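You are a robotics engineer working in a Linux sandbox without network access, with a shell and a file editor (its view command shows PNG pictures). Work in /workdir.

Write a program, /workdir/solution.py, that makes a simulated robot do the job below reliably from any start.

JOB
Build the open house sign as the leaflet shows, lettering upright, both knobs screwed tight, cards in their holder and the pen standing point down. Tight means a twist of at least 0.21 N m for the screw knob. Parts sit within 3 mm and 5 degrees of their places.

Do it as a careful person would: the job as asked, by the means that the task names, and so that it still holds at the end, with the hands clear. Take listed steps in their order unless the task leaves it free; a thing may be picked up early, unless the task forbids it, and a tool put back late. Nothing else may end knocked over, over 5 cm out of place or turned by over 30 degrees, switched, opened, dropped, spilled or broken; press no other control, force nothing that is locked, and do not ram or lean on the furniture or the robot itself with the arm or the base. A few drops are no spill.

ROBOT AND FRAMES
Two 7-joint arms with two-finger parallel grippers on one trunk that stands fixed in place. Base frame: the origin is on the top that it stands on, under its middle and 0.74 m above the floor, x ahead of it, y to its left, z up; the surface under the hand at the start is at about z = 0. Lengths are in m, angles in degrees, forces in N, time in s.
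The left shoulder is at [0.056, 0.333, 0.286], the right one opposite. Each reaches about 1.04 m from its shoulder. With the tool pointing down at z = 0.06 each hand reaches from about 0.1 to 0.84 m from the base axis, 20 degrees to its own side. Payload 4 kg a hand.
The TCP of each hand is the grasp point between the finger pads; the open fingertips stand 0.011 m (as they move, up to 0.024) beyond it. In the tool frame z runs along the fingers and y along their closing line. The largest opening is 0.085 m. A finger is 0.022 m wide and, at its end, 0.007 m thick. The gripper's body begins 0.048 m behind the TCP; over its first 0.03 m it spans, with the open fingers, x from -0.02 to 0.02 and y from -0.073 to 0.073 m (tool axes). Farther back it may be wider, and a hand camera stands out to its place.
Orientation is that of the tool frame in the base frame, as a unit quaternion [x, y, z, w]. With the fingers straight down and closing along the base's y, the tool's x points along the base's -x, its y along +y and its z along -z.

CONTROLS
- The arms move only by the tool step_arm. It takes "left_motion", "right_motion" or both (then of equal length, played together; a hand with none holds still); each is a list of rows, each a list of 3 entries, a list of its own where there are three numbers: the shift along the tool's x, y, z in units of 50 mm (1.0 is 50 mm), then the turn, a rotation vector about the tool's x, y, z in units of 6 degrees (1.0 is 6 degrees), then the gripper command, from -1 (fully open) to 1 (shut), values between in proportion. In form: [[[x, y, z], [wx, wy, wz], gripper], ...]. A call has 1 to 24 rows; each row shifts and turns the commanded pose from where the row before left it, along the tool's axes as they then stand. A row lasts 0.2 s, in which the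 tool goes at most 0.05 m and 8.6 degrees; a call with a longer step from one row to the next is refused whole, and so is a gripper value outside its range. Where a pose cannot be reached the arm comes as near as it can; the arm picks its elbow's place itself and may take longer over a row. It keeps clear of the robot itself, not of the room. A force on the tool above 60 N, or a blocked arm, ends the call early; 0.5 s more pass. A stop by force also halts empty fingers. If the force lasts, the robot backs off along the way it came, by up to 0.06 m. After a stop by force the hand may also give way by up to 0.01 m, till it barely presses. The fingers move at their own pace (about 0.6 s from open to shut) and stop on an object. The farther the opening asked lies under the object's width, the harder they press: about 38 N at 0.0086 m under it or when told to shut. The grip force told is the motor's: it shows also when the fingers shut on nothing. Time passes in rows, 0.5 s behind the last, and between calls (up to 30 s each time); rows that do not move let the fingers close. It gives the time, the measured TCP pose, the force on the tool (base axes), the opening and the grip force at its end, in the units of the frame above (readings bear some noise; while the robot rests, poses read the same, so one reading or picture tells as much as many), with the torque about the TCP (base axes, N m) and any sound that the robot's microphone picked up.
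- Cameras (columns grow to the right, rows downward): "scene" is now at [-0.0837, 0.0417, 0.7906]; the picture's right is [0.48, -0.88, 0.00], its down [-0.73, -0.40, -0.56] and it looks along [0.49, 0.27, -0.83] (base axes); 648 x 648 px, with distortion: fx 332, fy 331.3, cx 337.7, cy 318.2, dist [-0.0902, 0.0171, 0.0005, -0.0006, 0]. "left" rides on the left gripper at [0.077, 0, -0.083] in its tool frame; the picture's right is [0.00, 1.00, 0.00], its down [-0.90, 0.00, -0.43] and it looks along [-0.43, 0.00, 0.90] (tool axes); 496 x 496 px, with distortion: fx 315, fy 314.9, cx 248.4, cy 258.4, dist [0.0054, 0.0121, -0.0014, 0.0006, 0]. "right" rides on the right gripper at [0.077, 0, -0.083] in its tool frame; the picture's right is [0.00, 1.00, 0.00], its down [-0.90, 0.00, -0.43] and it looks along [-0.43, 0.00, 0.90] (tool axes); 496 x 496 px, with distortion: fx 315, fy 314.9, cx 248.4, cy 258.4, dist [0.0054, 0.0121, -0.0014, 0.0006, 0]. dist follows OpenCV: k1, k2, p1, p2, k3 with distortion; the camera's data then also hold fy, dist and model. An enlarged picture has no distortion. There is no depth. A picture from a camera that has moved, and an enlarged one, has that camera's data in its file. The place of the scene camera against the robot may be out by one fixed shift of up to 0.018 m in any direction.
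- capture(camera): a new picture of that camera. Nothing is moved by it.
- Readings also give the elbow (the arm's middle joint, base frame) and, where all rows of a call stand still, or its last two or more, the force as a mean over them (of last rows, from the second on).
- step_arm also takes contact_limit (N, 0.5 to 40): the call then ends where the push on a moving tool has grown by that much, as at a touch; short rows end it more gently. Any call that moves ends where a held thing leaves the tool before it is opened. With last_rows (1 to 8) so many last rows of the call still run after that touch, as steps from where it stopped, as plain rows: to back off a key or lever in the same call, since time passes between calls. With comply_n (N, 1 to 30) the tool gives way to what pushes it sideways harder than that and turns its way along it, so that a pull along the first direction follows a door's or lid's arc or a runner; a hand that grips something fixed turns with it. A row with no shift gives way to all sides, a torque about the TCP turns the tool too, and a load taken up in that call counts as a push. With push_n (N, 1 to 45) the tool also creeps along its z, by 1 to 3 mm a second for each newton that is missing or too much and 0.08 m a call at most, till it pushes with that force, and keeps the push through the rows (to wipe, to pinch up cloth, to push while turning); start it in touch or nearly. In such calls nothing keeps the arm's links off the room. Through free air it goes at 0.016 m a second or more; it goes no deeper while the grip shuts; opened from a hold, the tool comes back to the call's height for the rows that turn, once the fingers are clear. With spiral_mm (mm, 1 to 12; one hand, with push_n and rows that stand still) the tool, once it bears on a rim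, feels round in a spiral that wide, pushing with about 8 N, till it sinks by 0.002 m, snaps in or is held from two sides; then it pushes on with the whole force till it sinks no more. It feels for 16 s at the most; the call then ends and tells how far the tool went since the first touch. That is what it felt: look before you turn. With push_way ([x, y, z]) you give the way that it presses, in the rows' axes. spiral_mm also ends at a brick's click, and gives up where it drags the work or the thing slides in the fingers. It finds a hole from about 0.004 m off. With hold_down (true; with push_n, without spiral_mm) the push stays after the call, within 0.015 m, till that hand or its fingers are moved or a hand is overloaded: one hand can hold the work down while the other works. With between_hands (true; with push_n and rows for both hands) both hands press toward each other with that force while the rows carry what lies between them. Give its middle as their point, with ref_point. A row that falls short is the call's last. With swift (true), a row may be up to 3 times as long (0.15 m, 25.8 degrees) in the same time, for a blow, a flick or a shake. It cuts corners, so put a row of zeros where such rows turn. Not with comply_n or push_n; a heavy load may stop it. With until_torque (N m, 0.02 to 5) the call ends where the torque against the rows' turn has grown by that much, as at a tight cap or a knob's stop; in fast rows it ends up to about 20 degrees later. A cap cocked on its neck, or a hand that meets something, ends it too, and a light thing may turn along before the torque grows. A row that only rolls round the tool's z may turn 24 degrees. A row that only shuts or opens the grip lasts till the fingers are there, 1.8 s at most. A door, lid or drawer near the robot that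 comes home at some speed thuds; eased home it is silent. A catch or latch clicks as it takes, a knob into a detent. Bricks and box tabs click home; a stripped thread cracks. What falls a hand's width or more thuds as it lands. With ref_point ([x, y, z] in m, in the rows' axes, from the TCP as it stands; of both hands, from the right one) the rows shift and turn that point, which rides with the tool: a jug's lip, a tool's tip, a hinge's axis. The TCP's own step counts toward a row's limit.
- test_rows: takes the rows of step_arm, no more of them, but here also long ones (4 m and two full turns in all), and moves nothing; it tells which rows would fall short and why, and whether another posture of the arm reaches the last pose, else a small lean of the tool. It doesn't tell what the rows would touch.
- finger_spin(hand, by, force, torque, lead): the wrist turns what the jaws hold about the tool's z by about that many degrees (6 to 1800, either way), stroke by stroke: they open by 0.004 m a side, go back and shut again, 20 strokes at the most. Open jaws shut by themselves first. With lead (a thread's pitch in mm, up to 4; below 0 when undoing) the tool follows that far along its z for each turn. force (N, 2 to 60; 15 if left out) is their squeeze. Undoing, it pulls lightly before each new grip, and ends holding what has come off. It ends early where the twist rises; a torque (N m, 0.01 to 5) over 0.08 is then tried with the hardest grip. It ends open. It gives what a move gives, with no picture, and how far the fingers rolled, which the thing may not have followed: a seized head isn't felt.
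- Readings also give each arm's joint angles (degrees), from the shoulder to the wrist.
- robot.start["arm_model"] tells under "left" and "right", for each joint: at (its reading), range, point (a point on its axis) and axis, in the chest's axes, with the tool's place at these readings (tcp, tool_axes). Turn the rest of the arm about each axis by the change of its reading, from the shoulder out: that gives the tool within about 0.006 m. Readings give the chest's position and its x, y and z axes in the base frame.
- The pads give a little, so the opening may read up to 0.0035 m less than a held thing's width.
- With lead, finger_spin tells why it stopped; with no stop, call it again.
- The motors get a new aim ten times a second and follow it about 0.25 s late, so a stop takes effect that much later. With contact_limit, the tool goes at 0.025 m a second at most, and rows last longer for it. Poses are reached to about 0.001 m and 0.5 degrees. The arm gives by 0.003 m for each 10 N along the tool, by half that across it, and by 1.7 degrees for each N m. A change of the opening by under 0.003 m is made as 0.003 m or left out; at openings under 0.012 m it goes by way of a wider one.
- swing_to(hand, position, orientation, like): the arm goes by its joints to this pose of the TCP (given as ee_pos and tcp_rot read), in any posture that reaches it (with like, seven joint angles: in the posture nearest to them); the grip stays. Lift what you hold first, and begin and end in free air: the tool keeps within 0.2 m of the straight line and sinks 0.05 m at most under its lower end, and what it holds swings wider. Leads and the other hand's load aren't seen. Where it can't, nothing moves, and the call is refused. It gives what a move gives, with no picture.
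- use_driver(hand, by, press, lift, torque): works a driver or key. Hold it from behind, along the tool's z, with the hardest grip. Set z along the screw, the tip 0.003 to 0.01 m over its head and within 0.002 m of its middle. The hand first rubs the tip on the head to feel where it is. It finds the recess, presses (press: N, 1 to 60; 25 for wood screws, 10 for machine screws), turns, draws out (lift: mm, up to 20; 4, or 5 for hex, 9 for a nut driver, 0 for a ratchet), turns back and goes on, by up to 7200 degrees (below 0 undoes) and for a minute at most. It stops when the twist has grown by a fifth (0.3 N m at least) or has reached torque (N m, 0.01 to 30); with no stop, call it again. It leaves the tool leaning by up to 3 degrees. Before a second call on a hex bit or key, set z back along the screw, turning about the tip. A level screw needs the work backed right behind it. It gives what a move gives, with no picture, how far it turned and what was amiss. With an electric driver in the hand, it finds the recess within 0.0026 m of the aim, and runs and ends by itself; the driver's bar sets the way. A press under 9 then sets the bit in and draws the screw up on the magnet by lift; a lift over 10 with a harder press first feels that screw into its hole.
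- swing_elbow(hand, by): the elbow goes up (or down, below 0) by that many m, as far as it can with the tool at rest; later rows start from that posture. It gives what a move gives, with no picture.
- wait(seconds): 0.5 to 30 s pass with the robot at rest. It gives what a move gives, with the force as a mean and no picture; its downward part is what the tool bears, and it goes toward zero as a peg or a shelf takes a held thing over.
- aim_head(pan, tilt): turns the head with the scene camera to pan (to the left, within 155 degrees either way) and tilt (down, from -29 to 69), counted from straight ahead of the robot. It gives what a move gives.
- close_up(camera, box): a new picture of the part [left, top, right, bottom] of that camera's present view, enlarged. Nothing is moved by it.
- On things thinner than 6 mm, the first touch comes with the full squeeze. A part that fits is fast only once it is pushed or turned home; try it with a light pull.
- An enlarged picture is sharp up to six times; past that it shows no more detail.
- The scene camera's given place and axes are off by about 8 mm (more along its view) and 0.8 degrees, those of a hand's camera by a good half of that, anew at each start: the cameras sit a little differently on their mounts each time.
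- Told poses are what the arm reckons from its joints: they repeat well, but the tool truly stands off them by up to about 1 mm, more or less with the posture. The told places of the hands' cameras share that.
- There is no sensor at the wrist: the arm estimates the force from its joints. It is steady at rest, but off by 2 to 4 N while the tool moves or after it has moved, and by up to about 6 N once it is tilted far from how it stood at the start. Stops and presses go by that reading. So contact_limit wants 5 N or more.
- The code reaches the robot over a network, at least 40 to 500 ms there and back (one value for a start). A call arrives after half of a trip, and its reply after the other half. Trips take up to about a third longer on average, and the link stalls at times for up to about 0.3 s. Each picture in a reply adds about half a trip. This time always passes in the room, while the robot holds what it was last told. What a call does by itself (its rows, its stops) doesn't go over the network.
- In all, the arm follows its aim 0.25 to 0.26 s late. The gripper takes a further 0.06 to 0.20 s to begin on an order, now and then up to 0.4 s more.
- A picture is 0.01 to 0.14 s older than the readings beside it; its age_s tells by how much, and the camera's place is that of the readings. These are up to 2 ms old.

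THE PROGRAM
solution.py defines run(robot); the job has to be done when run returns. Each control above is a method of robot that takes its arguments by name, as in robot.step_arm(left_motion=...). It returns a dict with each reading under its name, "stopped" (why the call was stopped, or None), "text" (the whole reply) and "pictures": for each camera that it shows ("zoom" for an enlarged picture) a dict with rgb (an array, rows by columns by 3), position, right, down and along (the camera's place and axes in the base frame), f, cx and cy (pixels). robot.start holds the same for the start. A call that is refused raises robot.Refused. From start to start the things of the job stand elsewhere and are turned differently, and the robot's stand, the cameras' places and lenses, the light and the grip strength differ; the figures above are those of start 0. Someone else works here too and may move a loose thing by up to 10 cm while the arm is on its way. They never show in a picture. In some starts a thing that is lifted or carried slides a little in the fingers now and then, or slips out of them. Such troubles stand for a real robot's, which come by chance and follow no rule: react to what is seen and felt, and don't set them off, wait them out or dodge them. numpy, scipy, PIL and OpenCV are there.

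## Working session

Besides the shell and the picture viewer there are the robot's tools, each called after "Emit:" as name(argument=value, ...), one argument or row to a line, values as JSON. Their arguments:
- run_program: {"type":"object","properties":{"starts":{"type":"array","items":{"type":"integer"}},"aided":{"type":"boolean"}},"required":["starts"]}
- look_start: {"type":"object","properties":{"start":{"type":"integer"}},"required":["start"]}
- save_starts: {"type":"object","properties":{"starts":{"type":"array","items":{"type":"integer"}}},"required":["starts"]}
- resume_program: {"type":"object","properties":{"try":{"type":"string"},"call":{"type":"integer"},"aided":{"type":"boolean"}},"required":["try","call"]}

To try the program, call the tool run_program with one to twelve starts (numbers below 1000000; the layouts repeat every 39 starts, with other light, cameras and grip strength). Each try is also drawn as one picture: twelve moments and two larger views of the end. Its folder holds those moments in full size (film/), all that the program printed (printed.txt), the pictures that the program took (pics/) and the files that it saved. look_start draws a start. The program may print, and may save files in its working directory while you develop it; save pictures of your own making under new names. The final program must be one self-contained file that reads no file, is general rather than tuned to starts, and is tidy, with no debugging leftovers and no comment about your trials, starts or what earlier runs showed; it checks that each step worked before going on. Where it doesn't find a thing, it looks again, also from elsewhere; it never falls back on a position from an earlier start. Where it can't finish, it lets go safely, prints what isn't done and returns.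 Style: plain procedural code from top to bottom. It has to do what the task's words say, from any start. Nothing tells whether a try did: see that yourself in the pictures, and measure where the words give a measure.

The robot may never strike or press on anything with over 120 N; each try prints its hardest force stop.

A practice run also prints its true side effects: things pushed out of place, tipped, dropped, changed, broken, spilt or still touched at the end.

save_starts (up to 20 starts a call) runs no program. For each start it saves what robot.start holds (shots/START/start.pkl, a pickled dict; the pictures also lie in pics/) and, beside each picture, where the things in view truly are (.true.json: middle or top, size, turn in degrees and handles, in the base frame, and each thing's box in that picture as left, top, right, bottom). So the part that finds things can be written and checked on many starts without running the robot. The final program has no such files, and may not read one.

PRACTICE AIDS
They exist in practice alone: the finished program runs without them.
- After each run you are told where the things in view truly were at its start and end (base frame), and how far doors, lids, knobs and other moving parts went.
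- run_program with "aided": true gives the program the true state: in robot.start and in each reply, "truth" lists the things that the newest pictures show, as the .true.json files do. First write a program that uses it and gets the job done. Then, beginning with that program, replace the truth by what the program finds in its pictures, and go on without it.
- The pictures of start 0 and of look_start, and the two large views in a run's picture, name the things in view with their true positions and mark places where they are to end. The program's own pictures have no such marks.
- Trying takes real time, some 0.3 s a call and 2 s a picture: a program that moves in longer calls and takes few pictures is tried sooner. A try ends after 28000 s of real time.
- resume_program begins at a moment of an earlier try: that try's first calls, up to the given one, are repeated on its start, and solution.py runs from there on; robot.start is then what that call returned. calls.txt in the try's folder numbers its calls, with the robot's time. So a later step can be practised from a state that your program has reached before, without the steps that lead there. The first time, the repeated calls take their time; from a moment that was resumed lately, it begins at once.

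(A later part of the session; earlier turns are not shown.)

View /workdir/a.png

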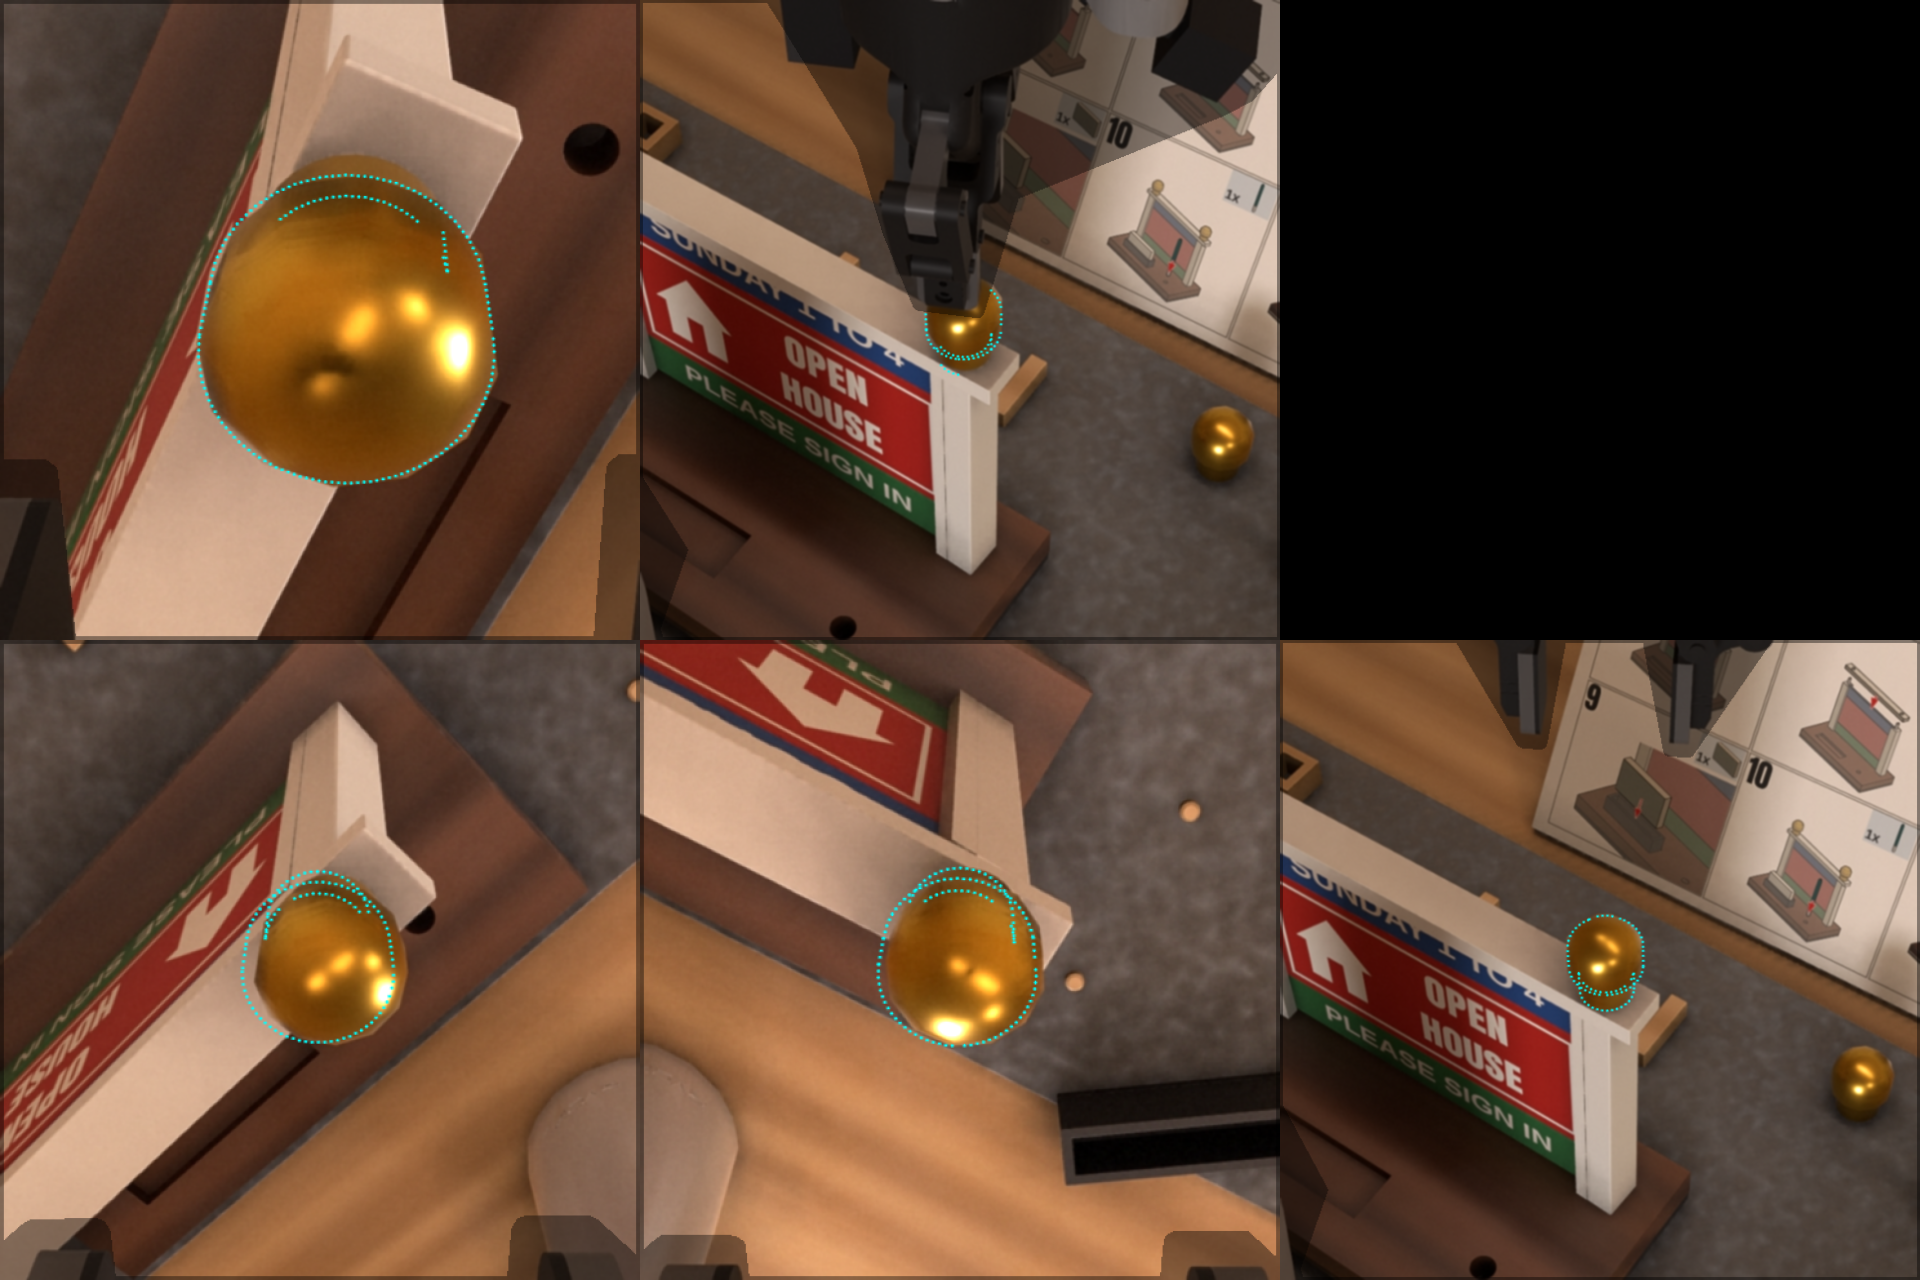

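```bash
cd /workdir && grep -n "calibrate\|spot base\|spot mat" runs/032_start259/log.txt | cut -d: -f2- | cut -c1-170; echo; for d in runs/032_* runs/028_*; do echo $d $(grep "calibrate.* left" $d/log.txt | tail -1 | cut -c20-150); done; cat bs3.py | cut -c1-240; cat bs.py | cut -c1-240
```

```text
 15  38.3 spot mat (0.3036 0.3860 0.0040 y90.1 t0.0) 0.6s
 15  38.3 calibrate 0.58 left [ 0.3  0.4  0.6  0.3 -0.  -0. ] 
 15  38.3 spot base (0.2437 0.3877 0.0210 y90.1 t0.0) 0.4s
 15  38.3 calibrate 0.90 left [ 1.1  0.7  0.9  0.3 -0.1  0. ] (0.2437 0.3877 0.0210 y90.0 t0.0)
 22  46.8 calibrate 0.84 scene [10.6 14.8 -1.8  0.3 -0.3 -0.4] (0.2437 0.3877 0.0210 y90.0 t0.0)
 31  95.9 calibrate 0.71 left [ 2.6 -0.5  1.6  0.2 -0.1  0.2] (0.2444 0.3879 0.0210 y89.9 t0.0) err[-0.6 -2.1  0. ] T[y-90 t0]
 31  95.9 calibrate 0.80 left [ 1.6 -1.7  2.9  0.   0.1  0.5] (0.2445 0.3889 0.0210 y89.8 t0.0) err[-0.5 -1.1  0. ] T[y-90 t0]
 31  95.9 calibrate 0.80 left [ 1.5 -1.7  2.9  0.   0.1  0.5] (0.2445 0.3889 0.0210 y89.7 t0.0) err[-0.5 -1.1  0. ] T[y-90 t0]
 31  95.9 calibrate 0.82 left [ 1.8 -1.4  2.7  0.1  0.   0.5] (0.2445 0.3890 0.0210 y89.7 t0.0) err[-0.5 -1.   0. ] T[y-90 t0]
 31  95.9 calibrate 0.81 scene [12.   8.3 -1.  -0.1 -0.4 -0.1] (0.2445 0.3889 0.0210 y89.7 t0.0) err[-0.5 -1.1  0. ] T[y-90 t0]
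 31  95.9 calibrate 0.81 scene [12.2  7.  -1.2 -0.2 -0.4 -0.1] (0.2445 0.3889 0.0210 y89.7 t0.0) err[-0.5 -1.1  0. ] T[y-90 t0]

runs/032_start235 0.93 left [ 1. 2.6 -2.3 0.1 -0.3 -0. ] (0.2938 0.4394 0.0210 y90.1 t0.0) err[-1.2 -0.6 0. ] T[y-90 t0]
runs/032_start236 0.92 left [-0.7 -0.4 -2.3 -0.3 0.2 0.2] (0.2955 0.3397 0.0210 y90.1 t0.0) err[ 0.5 -0.3 0. ] T[y-90 t0]
runs/032_start237 0.88 left [-2.7 -7.4 7.9 -0.4 0.5 0.2] (0.2958 0.3404 0.0210 y90.0 t0.0) err[0.8 0.4 0. ] T[y-90 t0]
runs/032_start239 0.91 left [-0.7 1.7 4.3 -0.3 -0.4 -0.4] (0.2939 0.3396 0.0210 y90.0 t0.0) err[-1.1 -0.4 0. ] T[y-90 t0]
runs/032_start242 0.93 left [ 3.3 -5.3 -0.3 0.4 -0.4 0.4] (0.2948 0.3411 0.0210 y90.1 t0.0) err[-0.2 1.1 0. ] T[y-90 t0]
runs/032_start246 0.93 left [ 4.6 -1.5 -11.1 -0.3 -0. -0.1] (0.2952 0.3405 0.0210 y90.1 t0.0) err[0.2 0.5 0. ] T[y-90 t0]
runs/032_start249 0.90 left [-0.9 -1.3 -2. -0.1 0. -0.4] (0.2949 0.4401 0.0210 y90.0 t0.0) err[-0.1 0.1 0. ] T[y-90 t0]
runs/032_start254 0.93 left [-3.7 0.9 -6. -0.4 0. 0.2] (0.2956 0.4406 0.0210 y90.1 t0.0) err[0.6 0.6 0. ] T[y-90 t0]
runs/032_start259 0.82 left [ 1.8 -1.4 2.7 0.1 0. 0.5] (0.2445 0.3890 0.0210 y89.7 t0.0) err[-0.5 -1. 0. ] T[y-90 t0]
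runs/032_start261 0.94 left [ 0.6 -3. 1.7 -0.5 0.1 -0.5] (0.2454 0.3891 0.0210 y90.0 t0.0) err[ 0.4 -0.9 0. ] T[y-90 t0]
runs/032_start262 0.85 left [ -9.2 1.7 -10.8 -0.1 0.1 -0.2] (0.2456 0.3395 0.0210 y90.0 t0.0) err[ 0.6 -0.5 0. ] T[y-90 t0]
runs/032_start267 0.90 left [-1.6 0.1 -4.9 -0.2 0.4 -0.1] (0.2950 0.4402 0.0210 y90.2 t0.0) err[0. 0.2 0. ] T[y-90 t0]
runs/028_start166 0.90 left [-0.4 -1.6 4.6 -0.1 0.1 -0.1] (0.2454 0.3900 0.0210 y90.1 t0.0) err[0.4 0. 0. ] T[y-90 t0]
runs/028_start173 0.92 left [-3.7 -1.1 -1.6 -0.2 -0.1 0.2] (0.2956 0.3402 0.0210 y90.1 t0.0) err[0.6 0.2 0. ] T[y-90 t0]
runs/028_start174 0.89 left [-0.6 3.4 -5.8 0.2 0.5 -0.4] (0.2954 0.3909 0.0210 y90.0 t0.0) err[0.4 0.9 0. ] T[y-90 t0]
runs/028_start175 0.89 left [ 1.4 -0.9 -6.5 -0. 0.2 -0.1] (0.2952 0.3402 0.0210 y90.1 t0.0) err[0.2 0.2 0. ] T[y-90 t0]
runs/028_start177 0.92 left [ 2.9 -3.2 5.7 0. -0.1 -0.2] (0.2948 0.4404 0.0210 y90.1 t0.0) err[-0.2 0.4 0. ] T[y-90 t0]
runs/028_start178 0.89 left [ 2.9 -0.8 0.8 -0. 0.4 0.4] (0.2447 0.3903 0.0210 y90.0 t0.0) err[-0.3 0.3 0. ] T[y-90 t0]
runs/028_start179 0.74 left [-0.9 -1.4 9.1 0.3 -0. 0.1] (0.2951 0.3401 0.0210 y-89.9 t0.0)
runs/028_start180 0.94 left [ 2.7 -3. -6.3 -0.1 0. -0.3] (0.2950 0.3398 0.0210 y89.9 t0.0) err[-0. -0.2 0. ] T[y-90 t0]
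runs/028_start182 0.92 left [-3.3 5.3 1.5 -0.3 -0.4 -0.2] (0.2453 0.3894 0.0210 y90.0 t0.0) err[ 0.3 -0.6 0. ] T[y-90 t0]
runs/028_start187 0.92 left [ 2.9 1.7 5.4 -0.2 -0.3 -0.3] (0.2949 0.4392 0.0210 y90.0 t0.0) err[-0.1 -0.8 0. ] T[y-90 t0]
runs/028_start192 0.87 left [-1.9 0.9 2.9 -0. -0.1 0.2] (0.2954 0.4391 0.0210 y90.1 t0.0) err[ 0.4 -0.9 0. ] T[y-90 t0]
runs/028_start193 0.92 left [-0. -1.5 4. 0.1 -0.3 -0.1] (0.2452 0.3896 0.0210 y90.1 t0.0) err[ 0.2 -0.4 0. ] T[y-90 t0]
# replay of the whole survey (runs >= 024) up to the loose parts; prints the base's two scores
__name__='x'; exec(open('/workdir/bs.py').read())
openrun(sys.argv[1]); ids=sorted(VIEWS); fresh(); T=truth0(); it=iter(ids)
def look(camera,*a):
    i=next(it); assert VIEWS[i][0]==camera,(i,camera); lens=lenses[camera]
    v=make_view(loadpic(PICS[i]),camera,VIEWS[i][1]); v['id']=i; return v
travel=lambda *a:None; settle=lambda:None; view_of=lambda *a:None; locate=lambda n:None; find_clutter=lambda v:[]
_bf=best_fit
def best_fit(name,guesses,*a):
    if name=='base': print(RUN[-12:],[(round(heading(g[:3,0])),'%.2f/%.2f'%(r['share'],r['score'])) for g in guesses for r in [fit_thing(name,g,*a)]],end=' ')
    return _bf(name,guesses,*a)
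survey(); e=err('base',things['base']['pose'],T); print('->',round(heading(things['base']['pose'][:3,0])),e and e[0].round(1),flush=True)
# survey benchmark: python bs.py [runs]
exec(open('/workdir/off.py').read())
TRUE={'first post':'grooved post','second post':'grooved post','green strip':'green sign strip','red panel':'red sign panel','blue strip':'blue sign strip','rail':'cap rail','first knob':'screw knob','second knob':'screw knob','holder':'car
def err(name,pose,truth):
    k=things[name]['kind']; m=apply(pose,k['middle']+([0,0,0.001] if 'post' in name else 0)); c=[t for t in truth if t['name']==TRUE.get(name)]
    if not c: return None
    t=min(c,key=lambda t:norm(m-t['centre'])); return (m-t['centre'])*1e3,angle(pose[:3,2],Z)-t['tilt'],t
def truth0():
    T={}
    for r in REC:
        if r['what']=='bring': break
        for t in r['truth']:
            if not any(u['name']==t['name'] and norm(np.array(u['centre'])-t['centre'])<0.02 for u in T.values()): T[len(T)]=t
    return list(T.values())
def fresh():
    things.clear(); things.update({n:dict(kind=k,pose=None,rack=[],sure=False,moved=False,lost=False,tight=False,done=False,doubts=0.0,goals=[]) for n,k in KIT.items()}); clutter[:]=[]
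def replay_survey(quiet=False):
    ids=sorted(VIEWS); fresh(); T=truth0()
    far=[view_at(i) for i in ids[:3]]; near=[view_at(i) for i in ids[3:6]]; head=[view_at(i) for i in ids[6:8]]
    globals()['look_around']=lambda n:far
    calibrate_hand_camera()
    def report(tag):
        out=[]
        for n in list(things)[1:]:
            
            e=things[n]['pose'] is not None and err(n,things[n]['pose'],T)
            out.append('%s %s'%(n.replace('first ','').replace('second ','')[:4],'NONE' if e is False else '?' if e is None else '%.1f'%norm(e[0])+('/%.0f'%e[1])*int(abs(e[1])>9)))
        if not quiet: print(RUN[-11:],tag,' '.join(out),flush=True)
    for name in list(things)[2:]:
        spot(name,far,things['mat']['pose'][:3,3],0.5); note_rack(name)
    report('')
    return far,near,head,T,report
if __name__=='__main__':
    for d in sys.argv[1:] or [d[5:] for d in sorted(glob.glob('runs/02[13]_*'))]:
        openrun(d); replay_survey()
```

```bash
cd /workdir && ls && wc -l src/*.py && cat build.sh && cat bs3.py && ls runs 2>/dev/null | tail -5
```

```text
a.png
a1.png
a2.png
a3.png
b.png
bs.py
bs.sh
bs2.py
bs3.py
bs4.py
build.sh
c.png
col.pkl
col1.py
col2.py
col3.py
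d.png
d1.py
d2.py
dd.sh
dev.py
dev_guard.py
devreach.py
devsurvey.py
drops.txt
drops_027.txt
dry.py
e1.py
e2.py
ed.py
endm.py
ev.py
fall.py
final_031.py
hs.py
hs2.py
ink.py
ink2.py
lg
lint.py
lq
m1.py
m2.py
m3.py
m4.py
m5.py
m6.py
mont.py
o26.py
off.py
pics
pp.py
pt.py
resume.txt
runs
sh.py
shots
sj.py
sl2.py
slips.py
sm.py
solution.py
src
src_021
src_023
src_024
src_026
src_027
src_028
src_031
start0
sv.py
t1.py
t10.py
t11.py
t12.py
t13.py
t2.py
t20.py
t21.py
t22.py
t23.py
t24.py
t3.py
t4.py
t5.py
t6.py
t7.py
t8.py
t9.py
tab.py
tr.py
v1.py
vs.py
why.py
why2.py
   161 src/a_geom.py
   121 src/b_fit.py
   105 src/c_arm.py
   233 src/d_parts.py
   176 src/e_move.py
   139 src/f_see.py
   400 src/g_find.py
   234 src/h_plan.py
   606 src/i_job.py
  2175 total
#!/bin/sh
# usage: build.sh [devfile]  -> solution.py
cat src/[a-z]_*.py $1 > solution.py
# replay of the whole survey (runs >= 024) up to the loose parts; prints the base's two scores
__name__='x'; exec(open('/workdir/bs.py').read())
openrun(sys.argv[1]); ids=sorted(VIEWS); fresh(); T=truth0(); it=iter(ids)
def look(camera,*a):
    i=next(it); assert VIEWS[i][0]==camera,(i,camera); lens=lenses[camera]
    v=make_view(loadpic(PICS[i]),camera,VIEWS[i][1]); v['id']=i; return v
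travel=lambda *a:None; settle=lambda:None; view_of=lambda *a:None; locate=lambda n:None; find_clutter=lambda v:[]
_bf=best_fit
def best_fit(name,guesses,*a):
    if name=='base': print(RUN[-12:],[(round(heading(g[:3,0])),'%.2f/%.2f'%(r['share'],r['score'])) for g in guesses for r in [fit_thing(name,g,*a)]],end=' ')
    return _bf(name,guesses,*a)
survey(); e=err('base',things['base']['pose'],T); print('->',round(heading(things['base']['pose'][:3,0])),e and e[0].round(1),flush=True)
032_start254
032_start259
032_start261
032_start262
032_start267
```

```bash
cd /workdir && cat src/g_find.py
```

```text
# ---------------------------------------------------------------- finding things

def over(name, spots):
    """How far spots (x, y) lie within the rim of a flat thing; below zero outside it."""
    S, half = placed(things[name]['pose'], things[name]['kind']['hull'])[0]
    return (half[:2] - np.abs((spots - S[:2, 3]) @ S[:2, :2])).min(-1)


def floor_at(spots):
    """The height of the table, the mat or the base at spots (x, y)."""
    z = np.zeros(len(spots))
    for name, top in (('mat', MAT_TOP), ('base', MAT_TOP + 0.026)):
        if things[name]['pose'] is not None:
            z[over(name, spots) > 0] = top
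    return z


def resting(kind, rest, spots, yaws):
    """Poses of a part that rests so with its middle over the spots, turned by the yaws."""
    poses = np.tile(np.eye(4), (len(spots), 1, 1))
    poses[:, :3, :3] = turns(Z, yaws) @ rest[:3, :3]
    poses[:, :2, 3] = spots - (poses[:, :3, :3] @ kind['middle'])[:, :2]
    poses[:, 2, 3] = floor_at(spots) + rest[2, 3] - (kind['edges'][:, :3] @ rest[2, :3]).min()
    return poses


def outline_scores(kind, poses, maps, depth):
    """For each pose, how well and how evenly the part's colour lies inside its outline and not outside."""
    S, half = kind['outline']
    contrasts, shown, lengths = [], [], []
    for view, colour, free in maps:
        M = (into_camera(view) @ poses @ S).astype(np.float32)
        sight = unit(-np.einsum('nji,nj->ni', M[:, :3, :3], M[:, :3, 3]))
        for axis, extent, direction in zip(np.eye(3), half, M.T[:3, :3].transpose(0, 2, 1)):
            across = np.cross(sight, axis)
            along = np.linspace(-0.7, 0.7, 2 + int(4 * extent / half.max()), dtype=np.float32) * np.float32(extent)
            depths = np.clip([[-depth], [depth]], -np.abs(unit(across)) @ half, None)[..., None]
            for side in (-1, 1):
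                rims = np.sign(side * across) * half + depths * side * unit(across)
                rims = np.einsum('nij,snj->sni', M[:, :3, :3], rims.astype(np.float32)) + M[:, :3, 3]
                uv = project(view, rims[:, None] + along[:, None, None] * direction)
                counts = pick(free, uv).prod(0)
                within, without = pick(colour, uv)
                contrasts.append((counts * (within - without)).sum(0) / np.maximum(counts.sum(0), 1))
                shown.append(counts.mean(0))
                lengths.append(np.sqrt(norm(across) * extent))
    contrasts, shown, lengths = np.reshape([contrasts, shown, lengths], (3, len(maps), 6, -1))
    weights = shown * lengths / lengths.sum(1, keepdims=True)
    total = weights.sum((0, 1)) + 0.15
    mean = (weights * contrasts).sum((0, 1)) / total
    uneven = (weights * np.maximum(mean - contrasts, 0)).sum((0, 1)) / total
    return (mean - 0.5 * uneven) * np.minimum(weights.sum(1).max(0) / 0.7, 1)


def by_silhouette(kind, near, maps):
    """The poses with their middle near a point in which a rounded part best covers the patch of its colour."""
    middles = near + grid(*[[-0.004, 0, 0.004]] * 3)
    attitudes = [(0, 0), (180, 0), *grid([25, 60, 90, 125, 154], steps(0, 330, 30)), *grid([100], steps(15, 345, 30))]
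    poses = np.array([[frame(middle) @ turn(Z, yaw) @ turn(X, tilt) @ frame(-kind['middle']) for middle in middles]
                      for tilt, yaw in attitudes])
    scores = np.zeros(poses.shape[:2])
    for view, colour, free in maps:
        M = into_camera(view) @ poses
        lumps = [project(view, lump @ M[..., :3, :3].swapaxes(2, 3) + M[..., None, :3, 3]) for lump in kind['lumps']]
        corner = np.concatenate(lumps, 2).min((0, 1, 2))
        scale = 64 / (np.concatenate(lumps, 2) - corner).max()
        gain = cv2.warpAffine((colour - 0.4) * free, np.c_[np.eye(2), -corner] * scale, (64, 64))
        for k in np.ndindex(scores.shape):
            mask = np.zeros((64, 64), np.float32)
            for uv in lumps:
                fill_hull(mask, (uv[k] - corner) * scale, 1)
            scores[k] += np.vdot(mask, gain)
    return [poses[k, np.argmax(scores[k])] for k in [*np.argsort(-scores.max(1))[:4], 0]]


def tumble(kind, pose, maps):
    """Lets a pose wander in all ways, by ever smaller steps, to where its outline fits best."""
    S, half = kind['outline']
    levers = np.sqrt(half @ half - half ** 2)
    chance = np.random.default_rng(0)
    for spread in (0.012, 0.009, 0.006, 0.004, 0.003, 0.002):
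        moves = np.tile(np.eye(4), (1200, 1, 1))
        moves[1:, :3, 3] = chance.normal(0, spread, (1199, 3)) * chance.random((1199, 1))
        moves[1:, :3, :3] = Rotation.from_rotvec(chance.normal(0, spread / levers, (1199, 3)) * 0.7).as_matrix()
        poses = pose @ S @ moves @ inv(S)
        scores = outline_scores(kind, poses, maps, np.clip(spread, 0.002, 0.004))
        pose = poses[np.argmax(scores)]
    return pose


def colour_maps(name, views, shunned=()):
    """For each view: the view, where it shows a thing's colour, and where nothing else lays claim to it."""
    colour, floors = things[name]['kind']['colour'], ('mat', 'base') if things[name]['moved'] else ('mat',)
    claimed = [(S, half + 0.002) for S, half in [*hulls(name, *floors), *shunned]]
    speck = np.ones((3, 3) if 'white' in colour else (1, 1), np.uint8)
    return [(view, cv2.GaussianBlur(cv2.morphologyEx(likeness(view, colour), cv2.MORPH_OPEN, speck), (0, 0), 0.7),
             unclaimed(view, claimed)) for view in views]


def colour_layer(maps, spots, height):
    """How much of the colour shows at a height over the floor at spots (x, y), in the views that see there."""
    points = np.c_[spots, floor_at(spots) + height]
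    colours, counts = 0, 0.3
    for view, colour, free in maps:
        uv = project(view, apply(into_camera(view), points))
        colours, counts = colours + pick(colour * free, uv), counts + pick(free, uv)
    return np.float32(colours / counts)


def search(name, maps, near, radius):
    """The likeliest poses of a thing that rests within a radius of a spot, with their scores; the best first."""
    kind = things[name]['kind']
    S, half = kind['outline']
    step = np.clip(np.median(half) / 3, 0.003, 0.015)
    yaw_step = min(np.degrees(1.5 * step / half.max()), 15)
    ticks, around = (step * np.arange(-int(r / step) - 3, int(r / step) + 4) for r in (radius, norm(half)))
    spots, cells = near[:2] + grid(ticks, ticks), grid(around, around, [0])
    allowed = name == 'mat' or (norm(spots) > 0.075) & (over('mat', spots) > -ROOM_ROUND_MAT)
    found = []
    for rest in kind['lies']:
        box = resting(kind, rest, np.full((1, 2), 9.0), np.zeros(1))[0] @ S
        tall = np.abs(box[2, :3]) @ half
        rises = tall * np.array([-0.7, 0, 0.7] if tall > 0.016 else [0])
        layers = [colour_layer(maps, spots, box[2, 3] + rise).reshape(len(ticks), -1) for rise in rises]
        trials = []
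        for yaw in np.arange(0, 360 if rest[2, 2] < 0.99 else 1 if kind['twins'] is ALL_ROUND else 180, yaw_step):
            hint = 0
            for rise, layer in zip(rises, layers):
                outside = (np.abs((cells + rise * Z) @ (turn(Z, yaw) @ box)[:3, :3]) - half).max(1) / step
                inside, ring = outside < 0.5, (outside > 0.5) & (outside < 2.5)
                kernel = np.float32(inside / inside.sum() - 0.4 * ring / ring.sum()).reshape(len(around), -1)
                hint = hint + cv2.filter2D(layer, -1, kernel).ravel() * allowed / len(rises)
            trials.append(np.c_[spots, np.full(len(spots), yaw), hint][hint > 0.1])
        trials = np.vstack(trials)
        trials = trials[np.argsort(-trials[:, 3])[:20000], :3]
        if not len(trials):
            continue
        merits = outline_scores(kind, resting(kind, rest, trials[:, :2], trials[:, 2]), maps, step)
        while merits.max() > 0.03 and sum(each[2] is rest for each in found) < 4:
            top = trials[np.argmax(merits)]
            merits[norm(trials[:, :2] - top[:2]) < max(half.max() / 2, 0.02)] = 0
            for wide, depth in ((1.5, 0.75 * step), (0.5, min(0.75 * step, 0.002 + 0.04 * half.max()))):
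                close = top + grid(*[np.linspace(-wide, wide, 7)] * 3) * [step, step, yaw_step]
                poses = resting(kind, rest, close[:, :2], close[:, 2])
                scores = outline_scores(kind, poses, maps, depth)
                top = close[np.argmax(scores)]
            found.append((scores.max(), poses[np.argmax(scores)], rest))
    return sorted((each[:2] for each in found), key=lambda each: -each[0])


def on_faces(name, pose, view, points, squarely):
    """The pixels of points on the faces of a thing's outline, and which of them show, at least so squarely."""
    kind, M = things[name]['kind'], into_camera(view) @ pose
    S, half = kind['outline']
    normals = np.trunc((points - S[:3, 3]) / half * 1.001)
    uv = project(view, apply(M, points))
    seen = (pick(view['open'], uv) > 0) & ((unit(inv(M)[:3, 3] - points) * normals).sum(1) > squarely)
    return uv, seen & ~hidden(np.zeros(3), apply(M, points), screens(view, name) + placed(M, kind['hull'][1:]), -0.0004)


def paint_match(name, pose, views, colour, points):
    """How much of a colour shows at points on the faces of a thing's outline."""
    values = [[0.0]]
    for view in views:
        uv, seen = on_faces(name, pose, view, points, 0.12)
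        values.append(pick(likeness(view, colour), uv[seen]))
    return np.concatenate(values).mean()


def groove_match(name, pose, views):
    """How clearly a groove shows where a post in this pose has it; below zero where plain wood shows there."""
    evidence = 0.0
    for view in views:
        for points in things[name]['kind']['groove']:
            uv, seen = on_faces(name, pose, view, points, 0.2)
            left, middle, right = pick(view['tint'], uv)[:, 2].reshape(3, -1)
            contrast = np.abs(middle - np.clip(middle, np.minimum(left, right), np.maximum(left, right)))
            seen = seen.reshape(3, -1).all(0) & (norm(np.ptp(uv.reshape(3, -1, 2), axis=0)) > 7)
            evidence += np.mean(seen * np.minimum(contrast / 0.3 - 1, 1))
    return evidence


def right_way_round(name, pose, views):
    """Of the ways in which a panel or post fills its outline, the one that fits its lettering or groove best.

    Its last pose counts too; that of a panel counts little once it has been lost."""
    thing, kind = things[name], things[name]['kind']
    if kind['groove']:
        tips, habit = (0, 180) if pose[2, 2] < 0.7 else (0,), 0.1
        poses = [pose @ about(kind['middle'], turn(X, tip) @ T) for tip in tips for T in ALL_ROUND[::6]]
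        merits = [groove_match(name, each, views) + 2 * paint_match(name, each, views, 'white', kind['tenon'])
                  for each in poses]
    elif len(kind['bare']):
        poses = [pose @ about(kind['middle'], turn(X, tip) @ facing) for tip in (0, 180) for facing in HALF_TURNS]
        merits = [paint_match(name, each, views, kind['colour'], kind['bare']) for each in poses]
        habit = 0.04 if thing['lost'] else 0.3
    else:
        return pose
    return poses[np.argmax(merits + habit * np.array([np.vdot(each[:3, :3], thing['pose'][:3, :3]) for each in poses]))]


def fit_thing(name, guess, views, sigma, reach, axes=None, hosts=()):
    """Lays a thing on its edges from a guess that is good to sigma (shifts and turns along the axes).

    Hosts (the things that it is to go into) may each shift a little, and so may the head's view against the hand's.
    Gives the pose, the share of edges found, the match of the colours, a score from both, the hosts' shifts, and the
    share of their edges that is amiss."""
    kind = things[name]['kind']
    pivot = frame(apply(guess, kind['middle']), None if axes is None else axes[:3, :3])
    rest = inv(pivot) @ guess

    def placing(view, k):
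        M, head = into_camera(view), view['camera'] == 'scene'
        if k < 0:
            return lambda x: M @ shifted(pivot, head * x[6:9]) @ nudge(x) @ rest
        return lambda x: M @ shifted(things[hosts[k]]['pose'], head * x[6:9] + x[9:].reshape(-1, 3)[k])

    models = {name: kind, **{host: dict(things[host]['kind'], edges=things[host]['kind']['mouth']) for host in hosts}}
    jobs = [(view, models[each], placing(view, k), screens(view, each))
            for k, each in enumerate(models, -1) for view in views]
    slack = 0.0007 * any(view['camera'] == 'left' for view in views)
    x, tally = fit(jobs, [*sigma, slack, slack, slack, *[0.0015, 0.0015, 0.0007] * len(hosts)], reach)
    points, found = tally.reshape(-1, len(views), 2).sum(1).T
    pose = pivot @ nudge(x) @ rest
    paint = [paint_match(name, pose, views, *each) for each in kind['paint']]
    return dict(pose=pose, found=found[0], share=found[0] / (points[0] + 3) / kind['sharpness'], paint=paint[0],
                score=found[0] / (points[0] + 20) + 0.3 * sum(paint) + kind['bias'] * (pose[2, 2] > 0.8),
                shifts=x[9:].reshape(-1, 3), amiss=np.sum(points[1:] - found[1:]) / (np.sum(points[1:]) + 20))


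def best_fit(name, guesses, views, sigma, reach, axes=None):
    return max((fit_thing(name, guess, views, sigma, reach, axes) for guess in guesses), key=lambda each: each['score'])


def levelled(kind, pose):
    """The pose in which the part rests on what is under it, if that is near the given one; else None."""
    for rest in kind['lies'] + kind['rests']:
        for turned in (rest, rest @ turn(Z, 180), rest @ turn(Z, 90), rest @ turn(Z, -90)):
            up = pose[:3, :3] @ turned[2, :3]
            if kind['twins'] is ALL_ROUND and rest[2, 2] < 0.99:
                up = Z - pose[2, 2] * pose[:3, 2]
            if angle(up, Z) < 15:
                middle = apply(pose, kind['middle'])
                level = about(middle, turn(unit(np.cross(up, Z)), angle(up, Z))) @ pose
                gap = apply(level, kind['edges'][:, :3])[:, 2].min() - floor_at(middle[None, :2])[0] - rest[2, 3]
                if abs(gap) < 0.006:
                    return shifted(level, -gap * Z)
    return None


def propped(name, level, inset=0.001):
    """How a level part would lie on what is under it (by more than the inset); None if level or too steep."""
    S, half = things[name]['kind']['outline']
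    box = level @ S
    upward = np.abs(box[2, :3]) > 0.9
    inner = np.maximum(half - inset, 0.001)
    arms = grid(*([0] if up else steps(-h, h, 0.003) for up, h in zip(upward, inner))) @ box[:2, :3].T
    under = heights(box[:2, 3] + arms, racks() + cores(name))
    lowest = box[2, 3] - half @ upward
    if np.ptp(under) == 0 and under[0] < lowest + 0.001:
        return None
    z, *slope = linprog(X, -np.c_[np.ones(len(arms)), arms], -under, bounds=(None, None)).x
    normal = np.r_[np.negative(slope), 1]
    tip = turn(unit(np.cross(Z, normal)), angle(Z, normal))
    return shifted(about([*box[:2, 3], lowest], tip) @ level, (z - lowest) * Z) if norm(slope) < 1.5 else None


def lookalikes(kind, pose):
    return [pose @ about(kind['outline'][0][:3, 3], T) for T in kind['lookalikes']]


def candidates(name, views, loose):
    """Poses that a thing may have near where it is thought to be."""
    thing, kind, maps = things[name], things[name]['kind'], colour_maps(name, views)
    found = search(name, maps, middle_of(name), 0.05)
    poses = [pose for score, pose in found[:3] if score > 0.6 * found[0][0]]
    if loose:
        poses = [tumble(kind, pose, maps) for pose in poses[:2]] + poses
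    if poses and kind['lumps']:
        poses = by_silhouette(kind, apply(poses[0], kind['middle']), maps)
    return [each for pose in [thing['pose'], *poses] for each in lookalikes(kind, pose)]


def seats_near(name, poses):
    """The poses of the goals that lie near one of the given poses, each turned as that is."""
    kind, seats = things[name]['kind'], []
    for goal in things[name]['goals']:
        pose = min(poses, key=lambda pose: norm((pose - goal['pose'])[:3, 3]))
        if goal['hosts'] and not goal['cost'] and norm((pose - goal['pose'])[:3, 3]) < 0.02:
            seats.append(min(goal['pose'] @ np.array(kind['twins']), key=lambda seat: np.abs(seat - pose).sum()))
    return seats


def judge(name, guesses, views, loose):
    """The best fit from the guesses. A part rests or is seated, unless it is loose and clearly looks otherwise."""
    thing, kind, fits = things[name], things[name]['kind'], []
    if loose:
        loosely = [0.004, 0.004, 0.002, 3, 3, 6]
        pose = best_fit(name, guesses, views, loosely, 0.005)['pose']
        found = best_fit(name, [pose @ frame(slide) for slide in kind['slides']], views, loosely, 0.004)
        corners = apply(found['pose'], kind['edges'][:, :3])
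        sunk = np.max(np.minimum(floor_at(corners[:, :2]), MAT_TOP) - corners[:, 2])
        fits.append((-0.1 - 40 * max(sunk - 0.002, 0), found))
        guesses = [found['pose'], *guesses]
    levels = [pose for pose in (levelled(kind, guess) for guess in guesses) if pose is not None]
    if levels:
        flatly = [0.004, 0.004, 0, 0, 0, 6]
        pose = best_fit(name, levels, views, flatly, 0.005)['pose']
        levels = [pose @ frame(slide) for slide in kind['slides'] if abs(pose[2, :3] @ slide) < 0.0005]
        fits.append((0, best_fit(name, levels, views, flatly, 0.003)))
        props = [pose for pose in (propped(name, level) for level in levels) if pose is not None]
        if props and loose and not kind['lumps']:
            fits.append((-0.04, best_fit(name, props, views, [0.003, 0.003, 0.001, 1.5, 1.5, 4], 0.004)))
    for seat in seats_near(name, [thing['pose']] + [found['pose'] for _, found in fits]):
        fits.append((0.08, fit_thing(name, seat, views, [0.001, 0.001, 0.0005, 0.7, 0.7, 1.5], 0.003)))
    favour, found = max(fits, key=lambda each: each[0] + each[1]['score'])
    return dict(found, pose=right_way_round(name, found['pose'], views), score=found['score'] + favour)


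def spot(name, views, near, radius, shunned=()):
    """Finds a thing roughly in pictures from afar. Tells whether it was found."""
    kind = things[name]['kind']
    things[name].update(pose=None, sure=False)
    found = search(name, colour_maps(name, views, shunned), near, radius)
    fits = [(merit, fit_thing(name, guess, views, [0.005, 0.005, 0, 0, 0, 3], 0.006))
            for merit, pose in found[:6] if merit > max(0.5 * found[0][0], 0.12)
            for guess in (lookalikes(kind, pose) if name == 'base' else [pose])]
    if fits:
        things[name]['pose'] = max(fits, key=lambda each: 1.5 * each[0] + each[1]['score'])[1]['pose']
    return bool(fits)


def calibrate(camera, views, names, sigma, reach, loose):
    """Finds the error of a camera's told pose from standing things, whose own places may be off by loose.

    Gives the share of their edges that this camera shows."""
    def moved(name, x):
        dx, dy, yaw = x[6:].reshape(-1, 3)[names.index(name)]
        return things[name]['pose'] @ nudge([dx, dy, 0, 0, 0, yaw])

    def placing(view, name):
        M, own = into_camera(view), view['camera'] == camera
        return lambda x: inv(nudge(own * x)) @ M @ moved(name, x)

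    jobs = [(view, things[name]['kind'], placing(view, name), screens(view, name)) for view in views for name in names]
    x, tally = fit(jobs, [sigma] * 3 + [sigma * 100] * 3 + [loose, loose, loose * 200] * len(names), reach)
    lenses[camera]['error'] = lenses[camera]['error'] @ nudge(x)
    for name in names:
        things[name]['pose'] = moved(name, x)
    points, found = tally[[job[0]['camera'] == camera for job in jobs]].sum(0)
    return found / (points + 3)


def calibrate_from_afar(view):
    """Calibrates a camera that may be far off, from a picture of the base, which may yet be the other way round."""
    lens, base, trials = lenses[view['camera']], things['base'], []
    for pose in lookalikes(base['kind'], base['pose']):
        for shift in grid(*[steps(-0.04, 0.04, 0.01)] * 2, [-0.025, 0, 0.025]):
            base['pose'], lens['error'] = pose, frame(shift)
            trials.append((calibrate(view['camera'], [view], ['base'], 0.015, 0.009, 0), pose, lens['error']))
    _, base['pose'], lens['error'] = max(trials, key=lambda trial: trial[0])


def mat_tint(views):
    points = apply(things['mat']['pose'], grid(steps(-0.13, 0.13, 0.01), steps(-0.35, 0.35, 0.01), [MAT_TOP]))
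    tints = []
    for view in views:
        uv = project(view, apply(into_camera(view), points))
        tints.append(pick(view['tint'], uv[pick(view['open'], uv) > 0]))
    return np.median(np.vstack(tints), 0)


def find_clutter(views):
    """Boxes round whatever is neither bare mat, bare table nor a known thing: low on the mat, high beside it."""
    cell, centre = 0.002, things['mat']['pose'][:2, 3]
    xs, ys = steps(-0.3, 0.3, cell) + centre[0], steps(-0.66, 0.66, cell) + centre[1]
    spots = grid(xs, ys)
    within = over('mat', spots)
    foreign, seen = np.abs(within) > 0.006, np.zeros(len(spots), bool)
    claimed = [(S, half + 0.004) for S, half in racks() + hulls('mat')]
    for view in views:
        uv = project(view, apply(into_camera(view), np.c_[spots, (within > 0) * MAT_TOP]))
        tint = pick(view['tint'], uv) - lenses['left']['tint']
        warm = tint[:, 0] - tint[:, 1]
        free = pick(unclaimed(view, claimed), uv) > 0
        foreign &= ~free | np.where(within > 0, warm > 0.18, warm < 0.15)
        seen |= free
    mask = (foreign & seen).reshape(len(xs), len(ys)).astype(np.uint8)
    count, labels = cv2.connectedComponents(cv2.morphologyEx(mask, cv2.MORPH_CLOSE, np.ones((3, 3), np.uint8)))
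    solids = []
    for label in range(1, count):
        cells = labels.ravel() == label
        on_mat = within[cells].mean() > 0
        middle, size, yaw = cv2.minAreaRect(spots[cells].astype(np.float32))
        if cells.sum() >= (3 if on_mat else 100):
            top = 0.021 if on_mat else 0.15 if cells.sum() * cell ** 2 > 0.4 * size[0] * size[1] else 0.01
            half = np.array(size) / 2 + 0.002
            solids.append(solid([*-half, 0], [*half, top], frame([*middle, 0]) @ turn(Z, yaw)))
    return solids
```

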